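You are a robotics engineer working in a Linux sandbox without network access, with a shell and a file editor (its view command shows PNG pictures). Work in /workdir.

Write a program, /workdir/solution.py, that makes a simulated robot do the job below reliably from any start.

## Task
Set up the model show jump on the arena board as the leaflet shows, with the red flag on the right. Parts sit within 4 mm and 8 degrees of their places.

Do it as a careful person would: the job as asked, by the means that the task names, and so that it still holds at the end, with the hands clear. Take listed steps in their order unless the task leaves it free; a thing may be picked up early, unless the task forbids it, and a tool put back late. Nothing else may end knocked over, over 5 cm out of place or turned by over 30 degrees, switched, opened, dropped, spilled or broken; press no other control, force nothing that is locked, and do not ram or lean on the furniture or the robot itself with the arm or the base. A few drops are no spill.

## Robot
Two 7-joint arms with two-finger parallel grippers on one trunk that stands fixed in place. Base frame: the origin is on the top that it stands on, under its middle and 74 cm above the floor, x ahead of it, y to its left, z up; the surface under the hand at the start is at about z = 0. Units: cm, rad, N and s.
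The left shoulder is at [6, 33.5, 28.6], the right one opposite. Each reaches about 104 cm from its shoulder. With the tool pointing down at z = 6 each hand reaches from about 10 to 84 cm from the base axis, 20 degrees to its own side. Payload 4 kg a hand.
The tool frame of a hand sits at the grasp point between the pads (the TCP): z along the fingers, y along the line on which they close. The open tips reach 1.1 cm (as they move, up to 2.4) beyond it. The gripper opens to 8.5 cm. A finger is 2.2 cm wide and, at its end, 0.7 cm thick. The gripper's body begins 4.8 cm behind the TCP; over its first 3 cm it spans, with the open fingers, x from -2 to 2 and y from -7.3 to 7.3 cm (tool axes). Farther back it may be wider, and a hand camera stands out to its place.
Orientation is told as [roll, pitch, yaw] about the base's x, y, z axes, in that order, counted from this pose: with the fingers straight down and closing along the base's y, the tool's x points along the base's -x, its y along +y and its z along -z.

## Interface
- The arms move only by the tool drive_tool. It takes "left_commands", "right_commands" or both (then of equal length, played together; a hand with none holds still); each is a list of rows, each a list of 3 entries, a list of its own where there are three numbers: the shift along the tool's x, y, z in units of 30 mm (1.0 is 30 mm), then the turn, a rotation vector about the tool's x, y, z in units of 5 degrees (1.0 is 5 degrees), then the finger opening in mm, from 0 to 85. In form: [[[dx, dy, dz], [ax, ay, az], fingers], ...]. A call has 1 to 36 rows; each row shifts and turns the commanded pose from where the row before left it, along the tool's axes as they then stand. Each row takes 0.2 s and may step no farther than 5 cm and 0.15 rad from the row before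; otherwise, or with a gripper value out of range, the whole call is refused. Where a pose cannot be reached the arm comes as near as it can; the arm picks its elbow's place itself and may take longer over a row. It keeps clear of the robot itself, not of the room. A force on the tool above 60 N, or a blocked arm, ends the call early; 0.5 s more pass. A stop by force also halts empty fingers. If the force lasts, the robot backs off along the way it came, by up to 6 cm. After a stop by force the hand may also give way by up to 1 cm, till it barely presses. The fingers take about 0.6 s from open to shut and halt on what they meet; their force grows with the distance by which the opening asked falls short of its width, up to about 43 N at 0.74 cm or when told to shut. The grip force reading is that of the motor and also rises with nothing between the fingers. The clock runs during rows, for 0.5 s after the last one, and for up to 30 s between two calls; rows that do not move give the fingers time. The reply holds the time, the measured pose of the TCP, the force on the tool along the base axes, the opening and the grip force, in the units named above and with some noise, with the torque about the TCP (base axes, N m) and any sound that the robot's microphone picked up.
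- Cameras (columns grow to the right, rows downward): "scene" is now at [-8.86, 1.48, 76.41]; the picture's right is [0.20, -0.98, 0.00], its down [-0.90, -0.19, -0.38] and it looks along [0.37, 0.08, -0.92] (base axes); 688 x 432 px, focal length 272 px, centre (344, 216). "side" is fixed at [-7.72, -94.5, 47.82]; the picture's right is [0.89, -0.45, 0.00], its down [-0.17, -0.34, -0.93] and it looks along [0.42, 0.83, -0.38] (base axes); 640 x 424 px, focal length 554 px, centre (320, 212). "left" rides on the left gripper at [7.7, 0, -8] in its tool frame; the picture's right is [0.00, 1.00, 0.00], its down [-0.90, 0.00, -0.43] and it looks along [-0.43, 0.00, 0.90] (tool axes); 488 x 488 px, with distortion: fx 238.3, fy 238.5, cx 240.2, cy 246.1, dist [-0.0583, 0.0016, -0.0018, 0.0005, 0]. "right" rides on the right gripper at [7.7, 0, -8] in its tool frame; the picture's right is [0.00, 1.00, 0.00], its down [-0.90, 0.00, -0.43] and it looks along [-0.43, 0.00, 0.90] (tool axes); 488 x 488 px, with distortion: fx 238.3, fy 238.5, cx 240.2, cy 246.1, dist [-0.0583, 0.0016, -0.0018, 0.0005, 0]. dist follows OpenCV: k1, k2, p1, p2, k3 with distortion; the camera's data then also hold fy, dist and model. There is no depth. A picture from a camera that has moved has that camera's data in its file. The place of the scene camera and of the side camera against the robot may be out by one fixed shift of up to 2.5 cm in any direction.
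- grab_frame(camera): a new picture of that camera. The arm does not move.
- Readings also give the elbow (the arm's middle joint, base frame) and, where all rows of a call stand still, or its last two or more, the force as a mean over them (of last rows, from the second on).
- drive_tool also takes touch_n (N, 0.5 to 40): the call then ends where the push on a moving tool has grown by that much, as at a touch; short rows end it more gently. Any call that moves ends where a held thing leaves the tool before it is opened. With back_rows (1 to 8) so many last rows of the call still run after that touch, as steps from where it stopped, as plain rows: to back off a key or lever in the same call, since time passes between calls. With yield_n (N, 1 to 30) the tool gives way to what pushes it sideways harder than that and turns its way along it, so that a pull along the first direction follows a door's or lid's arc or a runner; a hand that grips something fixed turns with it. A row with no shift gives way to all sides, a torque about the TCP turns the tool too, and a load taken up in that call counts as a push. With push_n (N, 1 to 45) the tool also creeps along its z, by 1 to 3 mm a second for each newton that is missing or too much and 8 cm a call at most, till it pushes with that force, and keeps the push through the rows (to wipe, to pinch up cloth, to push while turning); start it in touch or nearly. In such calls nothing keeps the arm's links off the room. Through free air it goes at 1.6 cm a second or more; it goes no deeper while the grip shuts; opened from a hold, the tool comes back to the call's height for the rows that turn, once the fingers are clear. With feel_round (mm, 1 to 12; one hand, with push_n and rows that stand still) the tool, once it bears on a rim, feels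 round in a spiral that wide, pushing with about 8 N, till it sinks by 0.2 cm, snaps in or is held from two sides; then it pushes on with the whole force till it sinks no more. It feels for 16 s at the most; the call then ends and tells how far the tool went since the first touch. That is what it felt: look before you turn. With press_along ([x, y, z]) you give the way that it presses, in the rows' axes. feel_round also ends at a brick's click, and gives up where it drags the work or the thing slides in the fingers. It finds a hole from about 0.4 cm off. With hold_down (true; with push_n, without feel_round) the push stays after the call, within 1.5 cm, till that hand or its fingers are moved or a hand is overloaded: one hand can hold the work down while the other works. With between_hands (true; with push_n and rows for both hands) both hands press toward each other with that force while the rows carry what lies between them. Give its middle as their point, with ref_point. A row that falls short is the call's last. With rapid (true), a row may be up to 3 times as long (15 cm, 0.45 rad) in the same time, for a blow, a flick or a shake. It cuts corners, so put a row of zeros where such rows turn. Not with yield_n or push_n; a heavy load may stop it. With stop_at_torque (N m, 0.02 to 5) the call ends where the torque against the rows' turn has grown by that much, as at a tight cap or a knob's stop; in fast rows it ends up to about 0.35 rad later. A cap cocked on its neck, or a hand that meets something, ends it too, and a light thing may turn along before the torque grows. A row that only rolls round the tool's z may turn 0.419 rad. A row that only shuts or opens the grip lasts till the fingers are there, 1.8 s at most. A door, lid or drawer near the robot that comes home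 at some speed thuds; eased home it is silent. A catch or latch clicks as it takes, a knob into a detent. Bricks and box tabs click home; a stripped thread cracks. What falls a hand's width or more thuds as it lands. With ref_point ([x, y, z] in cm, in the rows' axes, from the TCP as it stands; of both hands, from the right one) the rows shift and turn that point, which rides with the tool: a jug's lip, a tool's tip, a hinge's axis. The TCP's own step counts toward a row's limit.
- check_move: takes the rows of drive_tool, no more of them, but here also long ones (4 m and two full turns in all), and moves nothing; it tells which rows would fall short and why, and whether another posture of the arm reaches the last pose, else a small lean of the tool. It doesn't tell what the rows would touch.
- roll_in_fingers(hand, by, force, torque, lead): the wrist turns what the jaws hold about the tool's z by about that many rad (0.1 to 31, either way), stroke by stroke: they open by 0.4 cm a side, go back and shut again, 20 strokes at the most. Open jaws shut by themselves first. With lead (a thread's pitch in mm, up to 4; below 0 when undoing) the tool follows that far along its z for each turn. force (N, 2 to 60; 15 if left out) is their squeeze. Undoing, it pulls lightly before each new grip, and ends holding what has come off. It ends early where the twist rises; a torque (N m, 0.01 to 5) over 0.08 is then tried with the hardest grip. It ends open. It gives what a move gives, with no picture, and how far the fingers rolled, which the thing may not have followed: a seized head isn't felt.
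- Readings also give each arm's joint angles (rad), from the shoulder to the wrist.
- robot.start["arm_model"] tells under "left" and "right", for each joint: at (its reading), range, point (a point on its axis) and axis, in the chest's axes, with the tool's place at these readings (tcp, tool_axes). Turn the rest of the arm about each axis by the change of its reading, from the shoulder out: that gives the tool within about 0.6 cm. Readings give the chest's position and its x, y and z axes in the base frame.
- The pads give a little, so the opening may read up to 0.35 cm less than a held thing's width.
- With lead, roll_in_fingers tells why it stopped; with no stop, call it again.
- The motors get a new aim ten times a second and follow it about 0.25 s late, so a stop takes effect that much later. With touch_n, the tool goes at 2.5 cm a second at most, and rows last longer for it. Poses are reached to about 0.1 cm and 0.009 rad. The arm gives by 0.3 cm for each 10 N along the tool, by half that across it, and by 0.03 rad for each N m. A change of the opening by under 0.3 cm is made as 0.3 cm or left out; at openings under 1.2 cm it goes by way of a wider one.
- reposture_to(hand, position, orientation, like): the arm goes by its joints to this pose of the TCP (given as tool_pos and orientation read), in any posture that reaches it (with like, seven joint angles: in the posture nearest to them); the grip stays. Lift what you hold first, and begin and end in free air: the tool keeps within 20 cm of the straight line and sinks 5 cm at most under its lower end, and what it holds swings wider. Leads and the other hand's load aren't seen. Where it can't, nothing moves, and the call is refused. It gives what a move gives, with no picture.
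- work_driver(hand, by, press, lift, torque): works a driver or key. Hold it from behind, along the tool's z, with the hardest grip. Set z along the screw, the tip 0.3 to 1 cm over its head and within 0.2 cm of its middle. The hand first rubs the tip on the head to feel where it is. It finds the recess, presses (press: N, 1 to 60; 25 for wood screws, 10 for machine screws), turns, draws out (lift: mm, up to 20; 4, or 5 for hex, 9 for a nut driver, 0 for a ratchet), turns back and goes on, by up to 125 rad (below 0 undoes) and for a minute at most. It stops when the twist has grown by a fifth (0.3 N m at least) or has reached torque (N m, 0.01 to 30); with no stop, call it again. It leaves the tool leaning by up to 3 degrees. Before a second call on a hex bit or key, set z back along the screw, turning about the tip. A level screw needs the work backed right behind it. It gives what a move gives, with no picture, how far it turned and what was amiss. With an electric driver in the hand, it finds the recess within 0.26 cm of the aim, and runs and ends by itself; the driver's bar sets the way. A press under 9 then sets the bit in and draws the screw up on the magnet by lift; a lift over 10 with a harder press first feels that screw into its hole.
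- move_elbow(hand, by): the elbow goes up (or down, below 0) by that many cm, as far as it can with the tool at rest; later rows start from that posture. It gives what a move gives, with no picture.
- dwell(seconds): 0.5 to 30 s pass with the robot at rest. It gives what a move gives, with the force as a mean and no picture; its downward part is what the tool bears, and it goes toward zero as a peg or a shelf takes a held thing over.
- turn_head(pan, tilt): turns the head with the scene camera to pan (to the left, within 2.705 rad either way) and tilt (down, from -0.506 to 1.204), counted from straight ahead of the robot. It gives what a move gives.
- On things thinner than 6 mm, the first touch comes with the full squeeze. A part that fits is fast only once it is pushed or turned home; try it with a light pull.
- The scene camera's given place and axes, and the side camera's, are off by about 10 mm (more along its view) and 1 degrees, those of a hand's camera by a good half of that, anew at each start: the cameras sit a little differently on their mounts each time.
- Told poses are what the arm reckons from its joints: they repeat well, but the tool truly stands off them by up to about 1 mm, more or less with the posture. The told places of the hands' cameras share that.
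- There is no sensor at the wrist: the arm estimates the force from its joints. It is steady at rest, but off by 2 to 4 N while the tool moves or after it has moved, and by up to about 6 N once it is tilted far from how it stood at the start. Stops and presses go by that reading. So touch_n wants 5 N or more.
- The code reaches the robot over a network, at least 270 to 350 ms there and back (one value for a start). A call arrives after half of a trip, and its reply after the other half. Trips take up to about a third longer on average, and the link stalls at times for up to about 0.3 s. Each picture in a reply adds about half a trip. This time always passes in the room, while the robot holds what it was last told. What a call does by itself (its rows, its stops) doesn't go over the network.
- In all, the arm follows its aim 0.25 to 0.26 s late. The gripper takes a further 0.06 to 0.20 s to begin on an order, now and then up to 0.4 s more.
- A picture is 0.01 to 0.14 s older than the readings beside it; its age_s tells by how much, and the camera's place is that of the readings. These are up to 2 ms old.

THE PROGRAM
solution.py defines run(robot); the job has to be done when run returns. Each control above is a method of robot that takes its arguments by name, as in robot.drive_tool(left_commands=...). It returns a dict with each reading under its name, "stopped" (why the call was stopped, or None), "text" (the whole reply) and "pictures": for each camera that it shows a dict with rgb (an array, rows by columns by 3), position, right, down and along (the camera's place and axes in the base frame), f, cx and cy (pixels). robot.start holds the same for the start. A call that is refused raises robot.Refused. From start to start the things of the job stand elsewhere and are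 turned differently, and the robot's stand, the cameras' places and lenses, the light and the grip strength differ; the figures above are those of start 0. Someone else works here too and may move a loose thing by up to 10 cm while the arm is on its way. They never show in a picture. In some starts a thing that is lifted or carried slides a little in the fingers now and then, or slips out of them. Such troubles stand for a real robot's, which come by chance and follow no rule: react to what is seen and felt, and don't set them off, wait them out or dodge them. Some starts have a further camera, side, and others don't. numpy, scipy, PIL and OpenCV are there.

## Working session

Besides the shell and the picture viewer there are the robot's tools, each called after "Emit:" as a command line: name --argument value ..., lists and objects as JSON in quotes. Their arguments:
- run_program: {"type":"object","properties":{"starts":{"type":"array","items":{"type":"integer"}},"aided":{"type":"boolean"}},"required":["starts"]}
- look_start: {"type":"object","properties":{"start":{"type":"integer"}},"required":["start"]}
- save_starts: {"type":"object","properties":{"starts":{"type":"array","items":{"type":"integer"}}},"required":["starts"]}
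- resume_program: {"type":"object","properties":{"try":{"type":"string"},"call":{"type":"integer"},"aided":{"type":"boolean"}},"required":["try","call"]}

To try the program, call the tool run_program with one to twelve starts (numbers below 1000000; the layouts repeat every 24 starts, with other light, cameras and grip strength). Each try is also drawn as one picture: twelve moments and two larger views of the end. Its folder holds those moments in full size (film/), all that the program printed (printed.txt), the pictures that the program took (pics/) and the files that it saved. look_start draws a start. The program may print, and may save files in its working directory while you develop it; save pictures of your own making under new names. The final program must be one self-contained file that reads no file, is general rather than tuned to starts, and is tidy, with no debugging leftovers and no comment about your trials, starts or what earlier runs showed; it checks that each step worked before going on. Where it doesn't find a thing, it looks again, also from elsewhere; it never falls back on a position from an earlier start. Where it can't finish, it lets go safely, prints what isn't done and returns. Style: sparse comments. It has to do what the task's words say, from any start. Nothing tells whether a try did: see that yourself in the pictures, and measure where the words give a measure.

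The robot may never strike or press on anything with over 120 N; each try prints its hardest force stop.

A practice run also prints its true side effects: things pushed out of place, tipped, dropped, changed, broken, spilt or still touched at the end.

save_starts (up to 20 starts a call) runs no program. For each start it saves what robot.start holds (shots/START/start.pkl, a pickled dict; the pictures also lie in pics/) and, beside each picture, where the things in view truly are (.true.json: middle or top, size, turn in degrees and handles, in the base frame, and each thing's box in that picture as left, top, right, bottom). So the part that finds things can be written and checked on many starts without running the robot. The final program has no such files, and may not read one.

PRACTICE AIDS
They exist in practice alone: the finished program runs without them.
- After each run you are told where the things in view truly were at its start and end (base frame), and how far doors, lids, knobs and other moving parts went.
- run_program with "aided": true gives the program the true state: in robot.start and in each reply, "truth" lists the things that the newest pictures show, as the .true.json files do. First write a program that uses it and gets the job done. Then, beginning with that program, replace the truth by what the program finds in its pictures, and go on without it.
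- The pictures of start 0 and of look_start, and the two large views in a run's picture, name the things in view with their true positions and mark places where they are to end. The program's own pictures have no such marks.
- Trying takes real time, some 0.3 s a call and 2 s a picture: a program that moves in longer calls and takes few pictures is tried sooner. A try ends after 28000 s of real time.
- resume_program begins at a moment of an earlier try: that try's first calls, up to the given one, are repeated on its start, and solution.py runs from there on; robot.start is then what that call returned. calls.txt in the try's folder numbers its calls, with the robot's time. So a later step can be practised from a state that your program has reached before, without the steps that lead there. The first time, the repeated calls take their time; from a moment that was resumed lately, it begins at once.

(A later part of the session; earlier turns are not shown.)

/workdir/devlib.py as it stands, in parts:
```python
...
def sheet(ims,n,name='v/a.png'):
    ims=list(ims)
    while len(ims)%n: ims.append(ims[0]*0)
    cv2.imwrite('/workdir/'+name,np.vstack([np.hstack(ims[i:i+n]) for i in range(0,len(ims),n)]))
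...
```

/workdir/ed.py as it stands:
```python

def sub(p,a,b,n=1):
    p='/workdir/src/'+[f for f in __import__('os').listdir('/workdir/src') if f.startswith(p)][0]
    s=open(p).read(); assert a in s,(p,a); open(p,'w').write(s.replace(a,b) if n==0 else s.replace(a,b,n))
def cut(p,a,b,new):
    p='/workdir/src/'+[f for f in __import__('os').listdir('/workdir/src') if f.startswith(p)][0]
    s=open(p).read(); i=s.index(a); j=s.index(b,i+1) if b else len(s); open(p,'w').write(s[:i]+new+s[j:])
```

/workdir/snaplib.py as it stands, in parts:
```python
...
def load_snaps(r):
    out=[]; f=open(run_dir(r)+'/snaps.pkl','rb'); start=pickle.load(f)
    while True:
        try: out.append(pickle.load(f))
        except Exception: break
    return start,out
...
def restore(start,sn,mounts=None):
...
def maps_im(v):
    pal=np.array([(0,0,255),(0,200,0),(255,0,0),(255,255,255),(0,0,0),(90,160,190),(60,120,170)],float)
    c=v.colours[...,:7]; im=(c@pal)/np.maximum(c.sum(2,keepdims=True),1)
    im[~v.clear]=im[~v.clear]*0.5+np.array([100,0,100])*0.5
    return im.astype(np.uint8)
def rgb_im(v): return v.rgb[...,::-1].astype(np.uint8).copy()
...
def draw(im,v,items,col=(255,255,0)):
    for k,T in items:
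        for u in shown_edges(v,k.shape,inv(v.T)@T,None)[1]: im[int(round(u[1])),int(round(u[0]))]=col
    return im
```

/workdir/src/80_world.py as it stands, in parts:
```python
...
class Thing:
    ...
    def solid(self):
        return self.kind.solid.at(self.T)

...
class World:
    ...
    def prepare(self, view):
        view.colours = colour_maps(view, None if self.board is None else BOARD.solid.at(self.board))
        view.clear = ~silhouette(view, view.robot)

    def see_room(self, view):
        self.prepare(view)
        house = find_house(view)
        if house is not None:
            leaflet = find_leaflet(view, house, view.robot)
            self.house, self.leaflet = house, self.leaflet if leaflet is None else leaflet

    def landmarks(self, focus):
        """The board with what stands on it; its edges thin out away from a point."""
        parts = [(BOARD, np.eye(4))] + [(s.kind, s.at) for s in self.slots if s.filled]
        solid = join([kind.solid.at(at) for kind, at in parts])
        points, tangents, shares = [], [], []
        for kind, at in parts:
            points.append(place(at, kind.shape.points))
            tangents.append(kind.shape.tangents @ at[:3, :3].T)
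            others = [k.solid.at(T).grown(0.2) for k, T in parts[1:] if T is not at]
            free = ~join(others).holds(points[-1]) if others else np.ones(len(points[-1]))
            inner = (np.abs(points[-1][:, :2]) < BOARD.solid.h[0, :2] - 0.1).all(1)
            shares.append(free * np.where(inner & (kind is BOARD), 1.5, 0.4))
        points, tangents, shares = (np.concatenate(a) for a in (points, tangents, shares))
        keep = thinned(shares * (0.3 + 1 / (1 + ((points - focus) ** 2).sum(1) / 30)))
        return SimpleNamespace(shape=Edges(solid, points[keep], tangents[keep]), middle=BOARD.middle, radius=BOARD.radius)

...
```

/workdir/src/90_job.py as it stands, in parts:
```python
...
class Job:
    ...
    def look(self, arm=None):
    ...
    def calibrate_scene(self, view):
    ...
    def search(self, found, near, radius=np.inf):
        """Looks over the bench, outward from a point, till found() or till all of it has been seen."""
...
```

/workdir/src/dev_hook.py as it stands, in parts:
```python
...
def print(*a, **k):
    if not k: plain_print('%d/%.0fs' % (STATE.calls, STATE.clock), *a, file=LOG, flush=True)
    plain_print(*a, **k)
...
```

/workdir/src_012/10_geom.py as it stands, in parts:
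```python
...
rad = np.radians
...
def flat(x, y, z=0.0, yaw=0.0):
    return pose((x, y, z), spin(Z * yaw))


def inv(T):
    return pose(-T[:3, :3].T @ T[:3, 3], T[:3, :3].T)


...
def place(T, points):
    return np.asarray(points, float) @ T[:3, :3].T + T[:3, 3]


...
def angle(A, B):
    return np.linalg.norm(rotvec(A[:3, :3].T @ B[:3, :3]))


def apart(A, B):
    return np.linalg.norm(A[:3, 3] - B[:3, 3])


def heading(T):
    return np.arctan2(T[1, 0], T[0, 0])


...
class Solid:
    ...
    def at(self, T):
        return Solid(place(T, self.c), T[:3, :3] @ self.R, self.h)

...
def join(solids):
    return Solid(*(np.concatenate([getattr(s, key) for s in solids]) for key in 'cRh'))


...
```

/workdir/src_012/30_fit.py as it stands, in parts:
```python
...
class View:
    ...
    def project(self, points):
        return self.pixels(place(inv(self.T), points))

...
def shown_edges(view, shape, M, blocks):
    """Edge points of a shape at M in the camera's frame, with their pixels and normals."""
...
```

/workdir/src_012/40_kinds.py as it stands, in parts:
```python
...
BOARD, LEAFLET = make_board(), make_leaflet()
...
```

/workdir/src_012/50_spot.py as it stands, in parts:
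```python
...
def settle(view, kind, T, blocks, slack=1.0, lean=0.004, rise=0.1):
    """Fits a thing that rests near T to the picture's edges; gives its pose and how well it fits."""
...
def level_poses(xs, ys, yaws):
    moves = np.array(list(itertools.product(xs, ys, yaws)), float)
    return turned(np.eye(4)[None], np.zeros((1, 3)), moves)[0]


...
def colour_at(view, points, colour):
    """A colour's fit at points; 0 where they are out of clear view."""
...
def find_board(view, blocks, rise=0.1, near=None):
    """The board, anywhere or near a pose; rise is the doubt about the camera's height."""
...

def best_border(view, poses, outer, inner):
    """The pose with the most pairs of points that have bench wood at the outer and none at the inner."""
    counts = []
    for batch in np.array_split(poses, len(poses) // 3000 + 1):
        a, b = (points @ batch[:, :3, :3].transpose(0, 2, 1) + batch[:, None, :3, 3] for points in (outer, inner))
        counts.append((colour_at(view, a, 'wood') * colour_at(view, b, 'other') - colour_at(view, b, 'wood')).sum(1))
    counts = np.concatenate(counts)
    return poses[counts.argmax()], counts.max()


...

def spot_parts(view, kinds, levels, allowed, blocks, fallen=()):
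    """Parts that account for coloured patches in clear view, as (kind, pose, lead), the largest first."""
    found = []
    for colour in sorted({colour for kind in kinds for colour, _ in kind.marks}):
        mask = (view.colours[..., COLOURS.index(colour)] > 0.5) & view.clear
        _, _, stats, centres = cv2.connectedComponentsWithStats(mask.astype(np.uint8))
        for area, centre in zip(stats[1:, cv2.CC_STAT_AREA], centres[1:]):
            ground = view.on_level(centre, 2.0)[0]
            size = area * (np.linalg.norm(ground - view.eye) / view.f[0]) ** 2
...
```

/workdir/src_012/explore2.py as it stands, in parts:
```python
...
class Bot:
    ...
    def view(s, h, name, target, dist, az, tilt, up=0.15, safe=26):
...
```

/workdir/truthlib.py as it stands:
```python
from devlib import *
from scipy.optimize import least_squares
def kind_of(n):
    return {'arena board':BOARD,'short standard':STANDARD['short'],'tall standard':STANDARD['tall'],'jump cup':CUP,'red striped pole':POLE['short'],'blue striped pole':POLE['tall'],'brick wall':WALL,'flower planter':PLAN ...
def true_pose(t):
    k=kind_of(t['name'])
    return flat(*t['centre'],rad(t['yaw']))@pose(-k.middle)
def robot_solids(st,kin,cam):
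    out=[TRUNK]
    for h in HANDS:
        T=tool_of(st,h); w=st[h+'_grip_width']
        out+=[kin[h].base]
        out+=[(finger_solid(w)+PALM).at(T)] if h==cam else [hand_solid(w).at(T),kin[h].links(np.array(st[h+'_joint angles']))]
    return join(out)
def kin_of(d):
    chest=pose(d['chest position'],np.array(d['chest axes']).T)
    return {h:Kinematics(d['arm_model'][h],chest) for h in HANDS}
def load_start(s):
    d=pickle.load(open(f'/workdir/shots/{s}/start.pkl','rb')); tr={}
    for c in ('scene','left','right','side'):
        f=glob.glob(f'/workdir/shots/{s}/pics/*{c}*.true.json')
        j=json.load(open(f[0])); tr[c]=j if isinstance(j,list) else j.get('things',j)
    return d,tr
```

```bash
cd /workdir && cut -c1-330 runs/014_start26/log.txt | tail -32
```

```text
14/41s PIC 5 right survey>calibrate>look_from
14/41s find_board [29.46 24.86 -1.72] y-40.7 t0.3 (0.7s)
15/50s     drive r look_from>travel 36 [22.08 22.34 23.63] y-132.8 t0.7 err [-0.12 -0.   -0.06] 0.32 w 8.5 F [3.0, -0.4, 0.0] q [ 0.9  0.9 -1.   1.   0.7  1.5  2.3]  
16/52s     drive r look_from>travel 2 [21.08 22.68 23.96] y-118.7 t0.2 err [-0.11  0.02 -0.04] 0.21 w 8.5 F [1.6, 0.4, 0.5] q [ 0.9  0.9 -1.   1.1  0.7  1.5  2.5]  
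17/52s PIC 6 right survey>calibrate>look_from
17/52s find_board [30.4  24.45 -1.62] y-40.7 t0.5 (0.7s)
18/56s     drive r look_from>travel 14 [26.64 24.36 29.98] y150.5 t0.2 err [-0.08  0.   -0.02] 0.17 w 8.5 F [0.6, -1.3, -2.2] q [ 1.   0.8 -0.6  0.7  0.5  1.7  1.2]  
19/56s PIC 7 right survey>calibrate>look_from
19/56s find_board [30.03 23.52 -1.67] y-40.7 t0.3 (0.6s)
20/62s     drive r look_from>travel 18 [23.23 27.84 21.85] y30.8 t20.0 err [ 0.04 -0.01  0.  ] 0.35 w 8.5 F [-1.3, -0.9, -0.5] q [ 1.4  0.7 -0.1  1.2  0.4  1.  -1.1]  
21/62s PIC 8 right survey>calibrate>look_from
21/62s find_board [29.52 24.47 -1.8 ] y-40.6 t0.4 (0.6s)
21/62s fit_mount (array([ 0.219, -0.128, -1.752]), array([-0.471,  0.321, -0.19 ]), '[29.76 24.16  0.  ] y-40.4 t0.0') (0.3s)
22/68s     drive r park>travel 17 [ 28.61 -20.06  50.01] y30.2 t0.4 err [ 0.09 -0.07  0.01] 0.40 w 8.5 F [0.4, 0.8, -0.4] q [ 0.5 -0.1  0.   1.3  0.   1.9  0. ]  
23/68s PIC 9 scene _run_code><module>>survey
23/68s find_board [28.93 24.72 -1.13] y-40.3 t1.4 (0.8s)
23/68s fit_mount (array([ 0.018,  1.233, -0.533]), array([1.465, 0.489, 0.013]), '[29.76 24.16  0.  ] y-40.4 t0.0') (0.1s)
23/68s observe ('lack', ['wall', 'planter', 'short standard', 'tall standard', 'cup', 'red flag', 'white flag'], [('cup', '[26.31 -4.46 -0.04] y20.3 t0.0', 0.2, 0.4), ('planter', '[11.22 13.19 -0.06] y171.8 t0.0', 0.18, 1.0), ('blue pole', '[48.49 43.97  1.79] y21.9 t0.0', 0.45, 0.28), ('red pole', '[53.12 51.24  1.8 ] y-158.0 t
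23/68s observe ('lack', ['wall', 'planter', 'short standard', 'tall standard', 'cup', 'red flag', 'white flag'], [('planter', '[11.2  13.14 -0.07] y171.8 t0.0', 0.2, 1.0), ('blue pole', '[48.52 43.88  1.78] y22.0 t0.0', 0.37, 0.92), ('red pole', '[46.65 48.53  1.8 ] y-158.0 t0.1', 0.54, 0.01), ('cup', '[13.84  1.82 -0.06] y-35.9
23/68s observe ('lack', ['wall', 'planter', 'short standard', 'tall standard', 'red flag', 'white flag'], [('blue pole', '[48.49 43.86  1.76] y22.0 t0.0', 0.3, 1.0), ('cup', '[14.53 -7.32  0.01] y-10.5 t0.0', 0.54, 0.28), ('cup', '[ 8.39 -6.32  0.01] y151.1 t0.0', 0.58, 0.35)]) (1.7s)
23/68s observe ('lack', ['wall', 'planter', 'short standard', 'tall standard', 'red flag', 'white flag'], [('blue pole', '[48.49 43.92  1.74] y21.8 t0.1', 0.25, 1.0), ('red pole', '[46.59 48.51  1.79] y-158.1 t0.1', 0.31, 0.45), ('cup', '[14.56 -7.28  0.  ] y-9.7 t0.0', 0.53, 0.4), ('cup', '[ 8.47 -6.28  0.02] y151.6 t0.0', 0.48
23/68s observe ('lack', ['wall', 'planter', 'short standard', 'tall standard', 'red flag', 'white flag'], [('blue pole', '[48.43 43.97  1.73] y21.8 t0.0', 0.39, 1.0), ('red pole', '[46.59 48.59  1.77] y-158.3 t0.1', 0.45, 0.52), ('cup', '[14.43 -7.17  0.  ] y-8.8 t0.0', 0.39, 0.82), ('cup', '[ 8.35 -6.12  0.02] y152.0 t0.0', 0.4
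23/68s observe ('lack', ['wall', 'planter', 'short standard', 'tall standard', 'red flag', 'white flag'], [('cup', '[26.21 -4.4  -0.05] y20.2 t0.0', 0.26, 1.0), ('planter', '[11.19 13.24 -0.06] y171.7 t0.0', 0.17, 1.0), ('blue pole', '[48.58 44.01  1.7 ] y21.9 t0.1', 0.5, 1.0), ('red pole', '[46.61 48.59  1.77] y-157.6 t0.1', 0.
23/68s observe ('lack', ['wall', 'short standard', 'tall standard', 'red flag'], [('blue pole', '[48.5  43.95  1.69] y21.8 t0.1', 0.34, 1.0), ('red pole', '[46.59 48.57  1.76] y-158.3 t0.1', 0.34, 1.0), ('cup', '[14.42 -7.17 -0.01] y-9.8 t0.0', 0.37, 1.0), ('cup', '[ 8.35 -6.09  0.03] y152.4 t0.0', 0.38, 1.0), ('white flag', '[ 
23/68s observe ('lack', ['wall', 'short standard', 'tall standard', 'red flag'], [('blue pole', '[48.5  43.91  1.69] y21.9 t0.1', 0.35, 1.0), ('red pole', '[46.62 48.54  1.73] y-158.1 t0.1', 0.37, 1.0)]) (0.6s)
23/68s observe ('lack', ['wall', 'short standard', 'tall standard'], [('red flag', '[ 12.59 -13.28   0.  ] y-157.6 t0.0', 1.12, 0.01)]) (1.1s)
24/94s     repos r travel>reposture 0 [ 31.52 -38.05  50.06] y-10.9 t0.3 err [-0.02 -0.02  0.06] 0.15 w 8.5 F [0.9, 0.9, 0.1] q [-0.1 -0.1  0.1  1.3  0.   1.9  0. ]  
25/96s     repos r travel>reposture 0 [ 24.5  -49.19  50.62] y-36.1 t12.2 err [2.54 4.35 0.62] 19.54 w 8.5 F [1.8, 1.3, 1.0] q [-0.7 -0.2 -0.1  1.4  0.1  1.8 -0. ] TOUCH stops so far: 1, the hardest at 64 N | stopped (right hand): the force on the tool passed its limit at 64 N (the readings are from after the stop); the commande
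25/96s Stopping: the right arm stopped (right hand): the force on the tool passed its limit at 64 N (the readings are from after the stop); the commanded pose is now the measured one.
26/99s     drive r park>travel 10 [  1.33 -58.19  49.9 ] y-100.9 t2.1 err [-0.16  0.41 -0.1 ] 2.29 w 8.5 F [1.2, -0.9, -0.9] q [-1.1 -0.1  0.6  1.3  0.1  1.9 -0.1]  
26/99s Not done: the wall, the right planter, the left planter, the right short standard, the left short standard, the right tall standard, the left tall standard, the cup on the right short standard, the cup on the left short standard, the cup on the right tall standard, the cup on the left tall standard, the red pole, the blue
26/99s sim 99 s, real 95 s, 10 pictures
```

View /workdir/runs/014_start26/film.png

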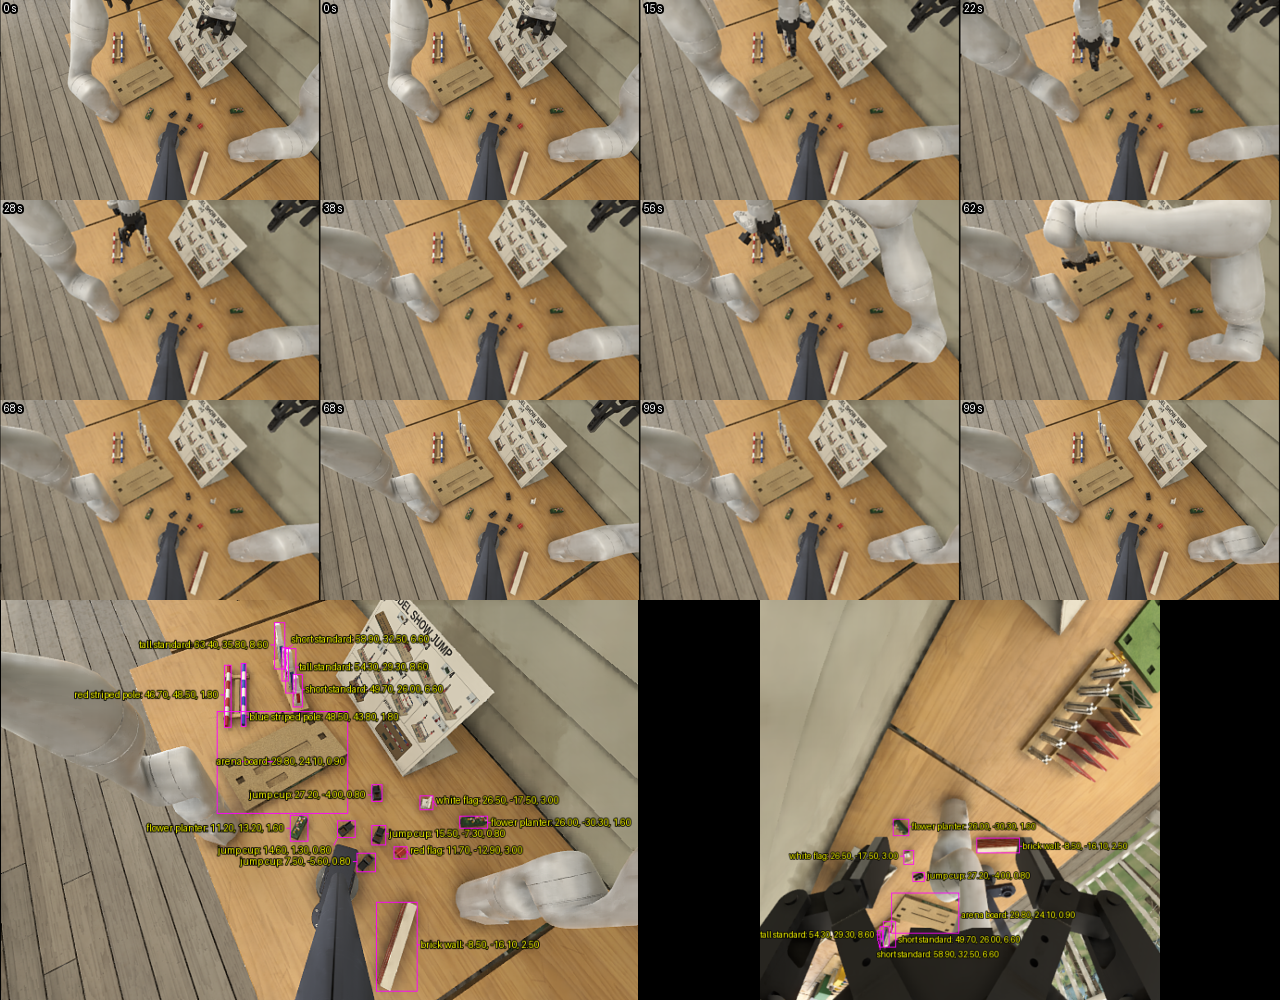

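```bash
cd /workdir && export OMP_NUM_THREADS=1 && cat > r1.py <<'EOF'
from snaplib import *
start,S=load_snaps('runs/014_start26')
def b(T): return None if T is None else (T[:2,3].round(1),round(np.degrees(heading(T)),1))
print([ (sn['cam'],b(sn['house']),b(sn['leaflet'])) for sn in S[:2]])
ims=[]
for i in (0,9):
    job,arm,v=restore(start,S[i]); w=job.world
    if i==9: job.calibrate_scene(v)
    else: w.see_room(v)
    print(i,b(w.house),b(w.leaflet))
    im=rgb_im(v)
    for u in v.project(place(w.house,np.outer(np.arange(-110,111,1.),X))): cv2.circle(im,(int(u[0]),int(u[1])),1,(0,0,255),-1)
    draw(im,v,[(LEAFLET,w.leaflet)])
    ims+=[im,maps_im(v)]
sheet(ims,2)
EOF
python r1.py
```

```text
[('scene', None, None), ('left', (array([ 37.5, -41.6]), np.float64(-138.0)), (array([47.6,  3.9]), np.float64(-136.9)))]
0 (array([ 37.5, -41.6]), np.float64(-138.0)) (array([47.6,  3.9]), np.float64(-136.9))
9 (array([66.5, 66.5]), np.float64(-45.0)) (array([68.4, 15.3]), np.float64(-26.6))
```

View /workdir/v/a.png

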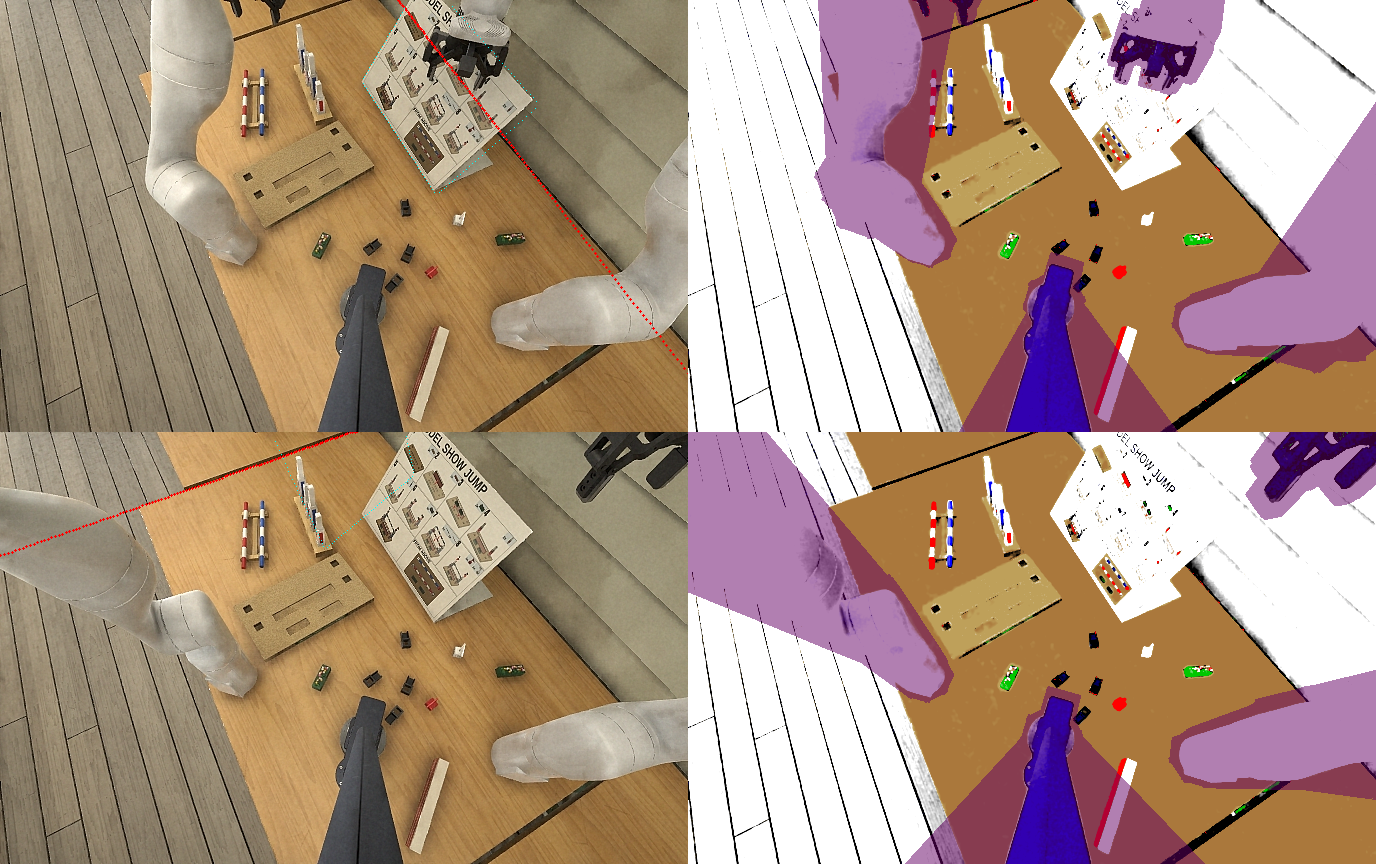

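```bash
cd /workdir && cat > v/e3.py <<'EOF'
import sys; sys.path.insert(0,'/workdir')
from ed import *
cut('50',"def best_border","def spot_parts",'''def best_border(view, poses, outer, inner, beyond=()):
    """The pose with the most pairs of points that have wood at the outer and none at the inner or beyond."""
    counts = []
    for batch in np.array_split(poses, len(poses) // 3000 + 1):
        a, b, *more = (p @ batch[:, :3, :3].transpose(0, 2, 1) + batch[:, None, :3, 3] for p in (outer, inner, *beyond))
        strays = sum(colour_at(view, p, 'wood') for p in [b] + more)
        counts.append((colour_at(view, a, 'wood') * colour_at(view, b, 'other') - strays).sum(1))
    counts = np.concatenate(counts)
    return poses[counts.argmax()], counts.max()


def find_house(view, near=None):
    """The house wall runs along the bench's far edge."""
    poses = level_poses([0], np.arange(30, 110, 1.0), [0])
    poses = np.concatenate([flat(0, 0, 0, rad(turn)) @ poses for turn in range(-170, -9)])
    if near is not None:
        poses = poses[np.linalg.norm(poses[:, :3, 3] - near[:3, 3], axis=1) < 8]
    line = np.outer(np.arange(-110, 111, 2.5), X)
    T, count = best_border(view, poses, line - 1.5 * Y, line + 1.5 * Y, [line + 6 * Y, line + 12 * Y])
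    return T if count > 6 else None


def find_leaflet(view, house, blocks, near=None):
    poses = house @ level_poses(np.arange(-80, 80, 1.5), np.arange(-42, -13, 1.5), rad(np.arange(-30, 31, 3)))
    if near is not None:
        poses = poses[np.linalg.norm(poses[:, :3, 3] - near[:3, 3], axis=1) < 10]
    up = LEAFLET.solid.R[0, :, 1]
    foot = np.outer(np.arange(-20, 21, 2.5), X)
    sides = [(s * 21.15 * X + t * up, s * 1.5 * X) for s in (1, -1) for t in np.arange(1, 14, 1.5)]
    outer = np.vstack([foot - 2 * Y] + [p + out for p, out in sides])
    inner = np.vstack([foot + 1.2 * up] + [p - out for p, out in sides])
    T, count = best_border(view, poses, outer, inner)
    return settle(view, LEAFLET, settle(view, LEAFLET, T, blocks, 2.5)[0], blocks, 1.0)[0] if count > 8 else None


''')
cut('80',"    def see_room","    def landmarks",'''    def see_room(self, view):
        """Finds the house wall and the leaflet before it; once both are known, only refines them."""
        self.prepare(view)
        house = find_house(view, None if self.leaflet is None else self.house)
        leaflet = None if house is None else find_leaflet(view, house, view.robot, self.leaflet)
        if leaflet is not None:
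            self.house, self.leaflet = house, leaflet

''')
EOF
python v/e3.py && ls shots | head -50 | tr '\n' ' '
```

```text
0 1 10 11 12 13 14 15 16 17 18 19 2 20 21 22 23 3 4 5 6 7 8 9 
```

Emit:
save_starts --starts '[25,27,29,30,31,32,33,34,35,36,37,38,39,40,41,42,43,44,45,46]'

```text
shots/25: start.pkl, pics/000_scene.true.json, pics/000_right.true.json, pics/000_left.true.json, pics/000_side.true.json
shots/27: start.pkl, pics/000_scene.true.json, pics/000_right.true.json, pics/000_left.true.json, pics/000_side.true.json
shots/29: start.pkl, pics/000_scene.true.json, pics/000_right.true.json, pics/000_left.true.json, pics/000_side.true.json
shots/30: start.pkl, pics/000_scene.true.json, pics/000_right.true.json, pics/000_left.true.json, pics/000_side.true.json
shots/31: start.pkl, pics/000_scene.true.json, pics/000_right.true.json, pics/000_left.true.json, pics/000_side.true.json
shots/32: start.pkl, pics/000_scene.true.json, pics/000_right.true.json, pics/000_left.true.json, pics/000_side.true.json
shots/33: start.pkl, pics/000_scene.true.json, pics/000_right.true.json, pics/000_left.true.json, pics/000_side.true.json
shots/34: start.pkl, pics/000_scene.true.json, pics/000_right.true.json, pics/000_left.true.json, pics/000_side.true.json
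shots/35: start.pkl, pics/000_scene.true.json, pics/000_right.true.json, pics/000_left.true.json, pics/000_side.true.json
shots/36: start.pkl, pics/000_scene.true.json, pics/000_right.true.json, pics/000_left.true.json, pics/000_side.true.json
shots/37: start.pkl, pics/000_scene.true.json, pics/000_right.true.json, pics/000_left.true.json, pics/000_side.true.json
shots/38: start.pkl, pics/000_scene.true.json, pics/000_right.true.json, pics/000_left.true.json, pics/000_side.true.json
shots/39: start.pkl, pics/000_scene.true.json, pics/000_right.true.json, pics/000_left.true.json, pics/000_side.true.json
shots/40: start.pkl, pics/000_scene.true.json, pics/000_right.true.json, pics/000_left.true.json, pics/000_side.true.json
shots/41: start.pkl, pics/000_scene.true.json, pics/000_right.true.json, pics/000_left.true.json, pics/000_side.true.json
shots/42: start.pkl, pics/000_scene.true.json, pics/000_right.true.json, pics/000_left.true.json, pics/000_side.true.json
shots/43: start.pkl, pics/000_scene.true.json, pics/000_right.true.json, pics/000_left.true.json, pics/000_side.true.json
shots/44: start.pkl, pics/000_scene.true.json, pics/000_right.true.json, pics/000_left.true.json, pics/000_side.true.json
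shots/45: start.pkl, pics/000_scene.true.json, pics/000_right.true.json, pics/000_left.true.json, pics/000_side.true.json
shots/46: start.pkl, pics/000_scene.true.json, pics/000_right.true.json, pics/000_left.true.json, pics/000_side.true.json
```

Emit:
save_starts --starts '[47,48,49,50,51,52,53,54,55,56,57,58,59,60,61,62,63,64,65,66]'

```text
shots/47: start.pkl, pics/000_scene.true.json, pics/000_right.true.json, pics/000_left.true.json, pics/000_side.true.json
shots/48: start.pkl, pics/000_scene.true.json, pics/000_right.true.json, pics/000_left.true.json, pics/000_side.true.json
shots/49: start.pkl, pics/000_scene.true.json, pics/000_right.true.json, pics/000_left.true.json, pics/000_side.true.json
shots/50: start.pkl, pics/000_scene.true.json, pics/000_right.true.json, pics/000_left.true.json, pics/000_side.true.json
shots/51: start.pkl, pics/000_scene.true.json, pics/000_right.true.json, pics/000_left.true.json, pics/000_side.true.json
shots/52: start.pkl, pics/000_scene.true.json, pics/000_right.true.json, pics/000_left.true.json, pics/000_side.true.json
shots/53: start.pkl, pics/000_scene.true.json, pics/000_right.true.json, pics/000_left.true.json, pics/000_side.true.json
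shots/54: start.pkl, pics/000_scene.true.json, pics/000_right.true.json, pics/000_left.true.json, pics/000_side.true.json
shots/55: start.pkl, pics/000_scene.true.json, pics/000_right.true.json, pics/000_left.true.json, pics/000_side.true.json
shots/56: start.pkl, pics/000_scene.true.json, pics/000_right.true.json, pics/000_left.true.json, pics/000_side.true.json
shots/57: start.pkl, pics/000_scene.true.json, pics/000_right.true.json, pics/000_left.true.json, pics/000_side.true.json
shots/58: start.pkl, pics/000_scene.true.json, pics/000_right.true.json, pics/000_left.true.json, pics/000_side.true.json
shots/59: start.pkl, pics/000_scene.true.json, pics/000_right.true.json, pics/000_left.true.json, pics/000_side.true.json
shots/60: start.pkl, pics/000_scene.true.json, pics/000_right.true.json, pics/000_left.true.json, pics/000_side.true.json
shots/61: start.pkl, pics/000_scene.true.json, pics/000_right.true.json, pics/000_left.true.json, pics/000_side.true.json
shots/62: start.pkl, pics/000_scene.true.json, pics/000_right.true.json, pics/000_left.true.json, pics/000_side.true.json
shots/63: start.pkl, pics/000_scene.true.json, pics/000_right.true.json, pics/000_left.true.json, pics/000_side.true.json
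shots/64: start.pkl, pics/000_scene.true.json, pics/000_right.true.json, pics/000_left.true.json, pics/000_side.true.json
shots/65: start.pkl, pics/000_scene.true.json, pics/000_right.true.json, pics/000_left.true.json, pics/000_side.true.json
shots/66: start.pkl, pics/000_scene.true.json, pics/000_right.true.json, pics/000_left.true.json, pics/000_side.true.json
```

Emit:
save_starts --starts '[67,68,69,70,71,24,26,28]'

```text
shots/67: start.pkl, pics/000_scene.true.json, pics/000_right.true.json, pics/000_left.true.json, pics/000_side.true.json
shots/68: start.pkl, pics/000_scene.true.json, pics/000_right.true.json, pics/000_left.true.json, pics/000_side.true.json
shots/69: start.pkl, pics/000_scene.true.json, pics/000_right.true.json, pics/000_left.true.json, pics/000_side.true.json
shots/70: start.pkl, pics/000_scene.true.json, pics/000_right.true.json, pics/000_left.true.json, pics/000_side.true.json
shots/71: start.pkl, pics/000_scene.true.json, pics/000_right.true.json, pics/000_left.true.json, pics/000_side.true.json
shots/24: start.pkl, pics/000_scene.true.json, pics/000_right.true.json, pics/000_left.true.json, pics/000_side.true.json
shots/26: start.pkl, pics/000_scene.true.json, pics/000_right.true.json, pics/000_left.true.json, pics/000_side.true.json
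shots/28: start.pkl, pics/000_scene.true.json, pics/000_right.true.json, pics/000_left.true.json, pics/000_side.true.json
```

```bash
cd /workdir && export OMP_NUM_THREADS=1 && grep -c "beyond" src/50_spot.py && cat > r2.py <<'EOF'
from snaplib import *
def b(T): return '   none      ' if T is None else '%4.0f,%4.0f,%4.0f'%(*T[:2,3],np.degrees(heading(T)))
class S0:
    class Refused(Exception): pass
    def __init__(s,st): s.start=st
    def grab_frame(s,camera): return s.start
for L in map(int,sys.argv[1:]):
    out=[]
    for n in (L,L+24,L+48):
        st,tr=load_start(n); job=Job(S0(st)); w=job.world; v=job.look(); w.see_room(v)
        B=find_board(v,v.robot,1.5); t=[true_pose(t) for t in tr['scene'] if t['name']=='arena board'][0]
        out.append('H %s L %s B %s'%(b(w.house),b(w.leaflet),'NONE' if B is None else '%.1f/%.0f'%(apart(B,t),np.degrees(angle(B,t)))))
    print(L,' | '.join(out),flush=True)
EOF
(python r2.py $(seq 0 11) > v/o1.txt 2>&1 & python r2.py $(seq 12 23) > v/o2.txt 2>&1; wait); cat v/o1.txt v/o2.txt; python r1.py
```

```text
3
0 H   79,   0, -90 L   51,   3, -93 B 1.2/0 | H   80,   0, -90 L   52,   5, -93 B 0.9/1 | H   80,   0, -90 L   53,   6, -93 B 2.3/1
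1 H   78,  -1, -91 L   53,  23, -91 B 0.9/1 | H   79,   0, -90 L   54,  26, -90 B 2.4/0 | H   79,   0, -90 L   54,  24, -89 B 1.1/1
2 H   44, -45,-136 L   54,   4,-138 B 2.8/1 | H   37, -42,-138 L   48,   4,-137 B 1.6/1 | H   41, -41,-135 L   52,   7,-138 B 3.2/1
3 H   77,  -1, -91 L   50,  24, -84 B 1.1/1 | H   84,   0, -90 L   54,  26, -83 B 3.6/1 | H   84,   1, -89 L   54,  23, -82 B 2.6/1
4 H   83,   1, -89 L   58,  22, -90 B 2.8/0 | H   81,   0, -90 L   57,  20, -91 B 2.3/1 | H   78,  -1, -91 L   54,  21, -91 B 1.8/1
5 H   78,  -1, -91 L   55,  25, -83 B 1.1/1 | H   83,  -4, -93 L   58,  26, -84 B 2.5/1 | H   78,   1, -89 L   55,  25, -83 B 0.4/3
6 H   78,   0, -90 L   49,  12, -73 B 2.0/1 | H   80,   0, -90 L   50,  10, -72 B 3.0/1 | H   83,   0, -90 L   53,  11, -72 B 2.3/1
7 H   78,   1, -89 L   51,  21, -89 B 1.7/3 | H   80,   1, -89 L   54,  21, -90 B 2.9/3 | H   79,   0, -90 L   52,  23, -89 B 3.3/1
8 H   80,  -1, -91 L   57,  16, -86 B 0.9/1 | H   82,   3, -88 L   57,  16, -84 B 2.0/1 | H   81,   0, -90 L   58,  17, -85 B 1.7/1
9 H   82,  -1, -91 L   53,   4, -84 B 2.4/1 | H   77,   0, -90 L   50,   3, -84 B 1.9/0 | H   80,  -1, -91 L   52,   2, -84 B 1.6/1
10 H   79,   1, -89 L   53,  35, -89 B 0.6/1 | H   81,  -1, -91 L   56,  33, -90 B 2.2/2 | H   77,   0, -90 L   52,  35, -90 B 2.4/1
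11 H   77,   1, -89 L   54,  19, -97 B 0.8/1 | H   80,  -1, -91 L   57,  22, -96 B 3.0/0 | H   79,   1, -89 L   56,  20, -95 B 1.3/1
12 H   80,   1, -89 L   57,   7, -93 B 1.1/3 | H   82,   1, -89 L   58,   6, -92 B 1.8/1 | H   82,  -3, -92 L   58,   7, -95 B 2.7/1
13 H   74,  -1, -91 L   49, -20, -97 B 2.4/0 | H   72,  -1, -91 L   48, -21, -97 B 1.9/1 | H   78,  -1, -91 L   51, -22, -97 B 2.3/1
14 H   82,  -1, -91 L   53,  27, -97 B 2.1/1 | H   75,  -3, -92 L   49,  28, -98 B 3.1/2 | H   77,   0, -90 L   49,  26, -97 B 3.6/1
15 H   42, -42,-135 L   44,  -2,-137 B 1.0/1 | H   43, -46,-137 L   46,  -5,-138 B 3.2/2 | H   42, -41,-134 L   44,  -2,-136 B 0.9/1
16 H   85,  -1, -91 L   62,   5, -89 B 3.3/1 | H   79,   0, -90 L   58,   6, -88 B 3.4/0 | H   78,   0, -90 L   57,   5, -88 B 0.5/1
17 H   80,   0, -90 L   53,   3, -88 B 2.4/1 | H   78,  -1, -91 L   52,   7, -88 B 2.7/1 | H   81,   3, -88 L   54,   6, -87 B 1.7/1
18 H   79,   1, -89 L   54,  14, -82 B 1.6/2 | H   82,   0, -90 L   57,  17, -82 B 2.6/1 | H   78,   0, -90 L   54,  14, -82 B 1.2/1
19 H   80,   0, -90 L   55,  20, -86 B 3.5/1 | H   76,   1, -89 L   52,  16, -87 B 1.4/0 | H   72,  -1, -91 L   49,  16, -87 B 2.7/1
20 H   73,   0, -90 L   45,  33, -87 B 4.9/2 | H   79,   0, -90 L   50,  31, -87 B 1.5/0 | H   80,  -3, -92 L   49,  34, -87 B 1.9/1
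21 H   79,   0, -90 L   57,   7, -92 B 1.0/1 | H   82,  -1, -91 L   60,   8, -93 B 2.8/0 | H   79,   0, -90 L   58,   8, -92 B 0.4/0
22 H   71,   0, -90 L   46,  16, -93 B 2.1/0 | H   73,   0, -90 L   48,  16, -94 B 2.6/1 | H   66,   1, -89 L   43,  12, -93 B 2.1/1
23 H   42, -44,-136 L   55,   3,-130 B 3.0/0 | H   41, -42,-136 L   55,   2,-131 B 1.5/1 | H   42, -43,-136 L   55,   3,-128 B 2.5/1
[('scene', None, None), ('left', (array([ 37.5, -41.6]), np.float64(-138.0)), (array([47.6,  3.9]), np.float64(-136.9)))]
0 (array([ 37.5, -41.6]), np.float64(-138.0)) (array([47.6,  3.9]), np.float64(-136.9))
9 (array([ 38.7, -44.5]), np.float64(-139.0)) (array([50.2,  4. ]), np.float64(-137.7))
```

```bash
cd /workdir && cat > sm.py <<'EOF'
import sys,re,glob
# one line per carried part: grip fit, likeness, lowest load score, biggest hold change, standing_off series, slot checks
for a in sys.argv[1:]:
  for d in sorted(glob.glob('/workdir/runs/%s*'%a)):
    print('==',d.split('/')[-1]); cur=''; low=1; big=(0,0); last=''; looks=0
    def flush():
        global cur,low,big
        if cur: print(cur,'| low %.2f'%low,('MOVED %.2f %.1f'%big if big[0]>0.25 or big[1]>1.5 else ''))
        cur='';low=1;big=(0,0)
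    for l in open(d+'/log.txt'):
        t,r=l.rstrip().split(' ',1)
        if r.startswith('choose'):
            m=re.findall(r"'([^']*)'",r); w=re.search(r"'w', ([\d.]+)",r).group(1)
            last='%s %s %s w%s t%s>%s %s'%(t,m[0],m[2][0],w,m[4].split(' t')[-1].split('.')[0],m[5].replace('the ','').replace(' standard','')[:18] if m[5]=='STAGE' else '',m[6][5:])
        elif 'PIC' in r and r.endswith('study'): flush(); cur=last+(' looks%d'%looks if looks>2 else ''); looks=0
        elif r.startswith('observe'): looks+=1
        elif r.startswith('grip fit'): cur+=' g'+r[9:13]
        elif r.startswith('likeness'): cur+='/'+r.split()[1]
        elif r.startswith('see_load'):
            low=min(low,float(re.search(r'score ([\d.]+)',r).group(1))); v=[[abs(float(x)) for x in s.split(',')] for s in re.findall(r'\[([^\]]*)\]',r)]
            big=(max(big[0],*v[0]),max(big[1],*v[1]))
        elif r.startswith('standing_off'): cur+=' [%s %s]'%tuple(r.split()[2:5:2])
        elif r.startswith('see_slot') and 'True' not in r: cur+=' SLOT'+r[9:].split(')')[0].replace('the ','')
        elif r.startswith('see_board None'): cur+=' NOBOARD'
        elif 'since the first touch' in r: cur+=' FEEL'
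        elif 'sound' in r or 'REFUSED' in r or 'passed its limit' in r or 'left the' in r: cur+=' !'+t+r[-120:]
        elif r.startswith(('Trying','Stopping','Not done','sim ','While','The jump')): flush(); print('   ',t,r[:150])
    flush()
EOF
python sm.py 014_start24 014_start28
```

```text
== 014_start24
35/124s wall l w2.2 t0> -0.0 looks10 g1.00/171 [0.05 0.03] | low 0.60 
54/170s planter r w6.0 t0> -0.5 g0.62/243 [0.00 0.08] | low 0.83 
71/204s planter r w6.0 t0> 0.0 g0.80/251 [0.44 0.07] [0.40 0.09] FEEL [-0.00 0.20] | low 0.73 
95/276s short standard l w1.4 t0> -0.5 [0.08 0.04] | low 0.95 
112/315s short standard l w1.4 t0> -0.3 [0.10 0.02] | low 0.92 
129/354s tall standard l w1.4 t0> -0.5 g0.89/166 [0.10 0.08] | low 0.74 
146/389s tall standard l w1.4 t0> -0.3 g0.90/167 [0.08 0.03] | low 0.70 
167/432s cup l w2.18 t0> -0.2 g0.69/189 [-0.04 0.03] | low 0.70 
191/491s cup r w4.29 t0> -0.3 g0.68/170 [0.03 0.04] | low 0.77 
210/539s cup r w4.29 t0> -0.2 g0.68/178 [-0.12 0.09] | low 0.66 
227/582s cup r w4.29 t12> 1.2 g0.73/161 [-0.02 0.12] | low 0.78 
244/624s red pole r w1.2 t0> 0.1 g0.95/247 [0.11 0.05] | low 0.65 
261/665s blue pole r w1.2 t0> 0.1 g0.98/228 [0.15 0.02] | low 0.67 
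278/706s red flag r w2.09 t0> -0.3 g0.79/131 [-0.03 0.09] | low 0.91 
295/743s white flag r w2.09 t0> -0.2 g0.79/144 [0.09 0.09] | low 0.69 
    313/789s The jump is set up.
    313/789s sim 789 s, real 778 s, 104 pictures
== 014_start28
57/194s wall l w2.2 t12> 0.7 looks17 g0.80/236 [0.06 0.05] | low 0.60 
76/246s planter r w6.0 t0> -0.4 g0.60/242 [0.56 0.09] [0.50 0.03] FEEL [0.08 0.09] | low 0.80 
99/306s planter r w6.0 t0> 0.6 g0.86/249 [0.57 0.04] [0.47 0.04] FEEL [0.06 0.12] | low 0.70 
124/376s short standard l w1.4 t0> -0.4 [1.09 0.03] [0.13 0.06] | low 0.79 
145/420s short standard l w1.4 t0> -0.2 [0.09 0.04] | low 0.95 
162/460s tall standard l w1.4 t0> -0.5 g0.87/183 [0.09 0.01] | low 0.79 
179/496s tall standard l w1.4 t0> -0.1 g0.88/181 [0.18 0.02] | low 0.81 
196/536s cup l w4.29 t0> -0.5 g0.63/157 [-0.07 0.02] | low 0.59 
219/589s cup l w4.29 t0> -0.6 g0.56/151 [-0.02 0.02] | low 0.72 
236/628s cup l w2.18 t0> 0.6 g0.63/173 [0.03 0.06] | low 0.66 
260/687s cup l w2.18 t45> 2.8 g0.60/186 [-0.02 0.04] | low 0.62 
277/731s red pole l w1.2 t0> 0.2 g0.94/234 [0.14 0.06] | low 0.55 
297/778s blue pole l w1.2 t0> -0.1 g0.92/244 [0.14 0.04] | low 0.68 
314/816s red flag l w2.09 t0> -0.5 g0.91/132 [-0.03 0.03] | low 0.78 
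331/850s white flag l w2.09 t0> 0.1 g0.89/179 [0.03 0.06] SLOT('white flag', False | low 0.56 
    352/901s The jump is set up.
    352/901s sim 901 s, real 889 s, 117 pictures
```

```bash
cd /workdir && export OMP_NUM_THREADS=1 && cat > r3.py <<'EOF'
from snaplib import *
def b(T): return '%5.1f,%5.1f,%4.1f,%6.1f'%(*T[:3,3],np.degrees(heading(T)))
for d in sys.argv[1:]:
    start,S=load_snaps(d); L=S[-1]['leaflet']; print(d,'scene',b(L))
    for i,sn in enumerate(S[:24]):
        if sn['cam']=='scene' or 'look_from' not in sn['where']: continue
        job,arm,v=restore(start,sn,S[-1])
        p,uv,n=shown_edges(v,LEAFLET.shape,inv(v.T)@L,v.robot.at(inv(v.T)))
        if len(p)<25: continue
        T,s=settle(v,LEAFLET,L,v.robot,1.0); T,s=settle(v,LEAFLET,T,v.robot,0.5)
        print('   ',i,len(p),'%.2f'%s,b(T),'in leaflet frame',(inv(L)@T)[:3,3].round(1))
EOF
python r3.py runs/013_start16 runs/014_start24 runs/014_start28
```

```text
runs/013_start16 scene  57.2,  5.7, 0.1, -88.4
    1 35 0.94  57.4,  5.9, 0.1, -88.0 in leaflet frame [-0.2  0.2  0. ]
    2 32 1.00  57.2,  5.9, 0.1, -88.2 in leaflet frame [-0.2  0.   0. ]
    3 39 1.00  57.1,  5.9, 0.1, -88.1 in leaflet frame [-0.2 -0.1  0. ]
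    4 50 1.00  57.1,  5.7, 0.1, -88.1 in leaflet frame [ 0.  -0.1  0. ]
    5 30 1.00  57.1,  5.8, 0.1, -87.9 in leaflet frame [-0.1 -0.1 -0. ]
    6 45 1.00  57.3,  5.7, 0.1, -88.0 in leaflet frame [-0.   0.1  0. ]
    7 38 1.00  57.0,  5.6, 0.1, -88.1 in leaflet frame [ 0.  -0.2 -0. ]
    8 32 0.99  57.2,  5.5, 0.1, -88.3 in leaflet frame [ 0.1 -0.  -0. ]
runs/014_start24 scene  51.3,  3.6, 0.0, -92.9
    1 29 1.00  51.7,  3.6, 0.0, -92.8 in leaflet frame [0.  0.4 0. ]
    2 34 1.00  51.4,  3.9, 0.0, -92.9 in leaflet frame [-0.3  0.1  0. ]
    3 45 0.96  51.4,  3.9, 0.0, -92.8 in leaflet frame [-0.3  0.1  0. ]
    4 57 0.93  51.1,  3.6, 0.0, -92.9 in leaflet frame [ 0.1 -0.2 -0. ]
    5 33 0.94  51.2,  3.8, 0.0, -92.9 in leaflet frame [-0.2 -0.1 -0. ]
    6 31 1.00  51.7,  3.6, 0.0, -92.6 in leaflet frame [0.  0.4 0. ]
    7 42 1.00  51.3,  3.7, 0.0, -92.8 in leaflet frame [-0.1 -0.  -0. ]
runs/014_start28 scene  55.1, 19.6, 0.1, -90.7
    1 35 0.94  55.1, 19.7, 0.1, -90.5 in leaflet frame [-0.1 -0.   0. ]
    2 37 1.00  55.1, 19.6, 0.1, -90.6 in leaflet frame [0. 0. 0.]
    3 40 1.00  55.0, 19.4, 0.1, -90.7 in leaflet frame [ 0.2 -0.1 -0. ]
    5 39 1.00  55.1, 19.5, 0.1, -90.6 in leaflet frame [0.1 0.  0. ]
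    6 43 1.00  55.2, 19.4, 0.1, -90.5 in leaflet frame [0.1 0.1 0. ]
    7 49 1.00  54.9, 19.3, 0.3, -90.7 in leaflet frame [ 0.2 -0.2  0.2]
    8 33 1.00  55.1, 19.4, 0.1, -90.7 in leaflet frame [ 0.2 -0.  -0. ]
    11 77 1.00  54.8, 19.5, 0.3, -90.7 in leaflet frame [ 0.1 -0.3  0.2]
    12 96 0.58  54.9, 19.2, 0.1, -90.5 in leaflet frame [ 0.3 -0.1  0. ]
    13 52 0.78  54.8, 19.8, 0.1, -90.8 in leaflet frame [-0.2 -0.3 -0. ]
    14 83 1.00  54.8, 19.6, 0.2, -90.7 in leaflet frame [ 0.  -0.3  0.1]
    15 67 0.48  55.1, 19.4, 0.1, -90.5 in leaflet frame [ 0.2  0.  -0. ]
    16 32 1.00  55.0, 19.2, 0.1, -90.7 in leaflet frame [ 0.4 -0.1  0. ]
```

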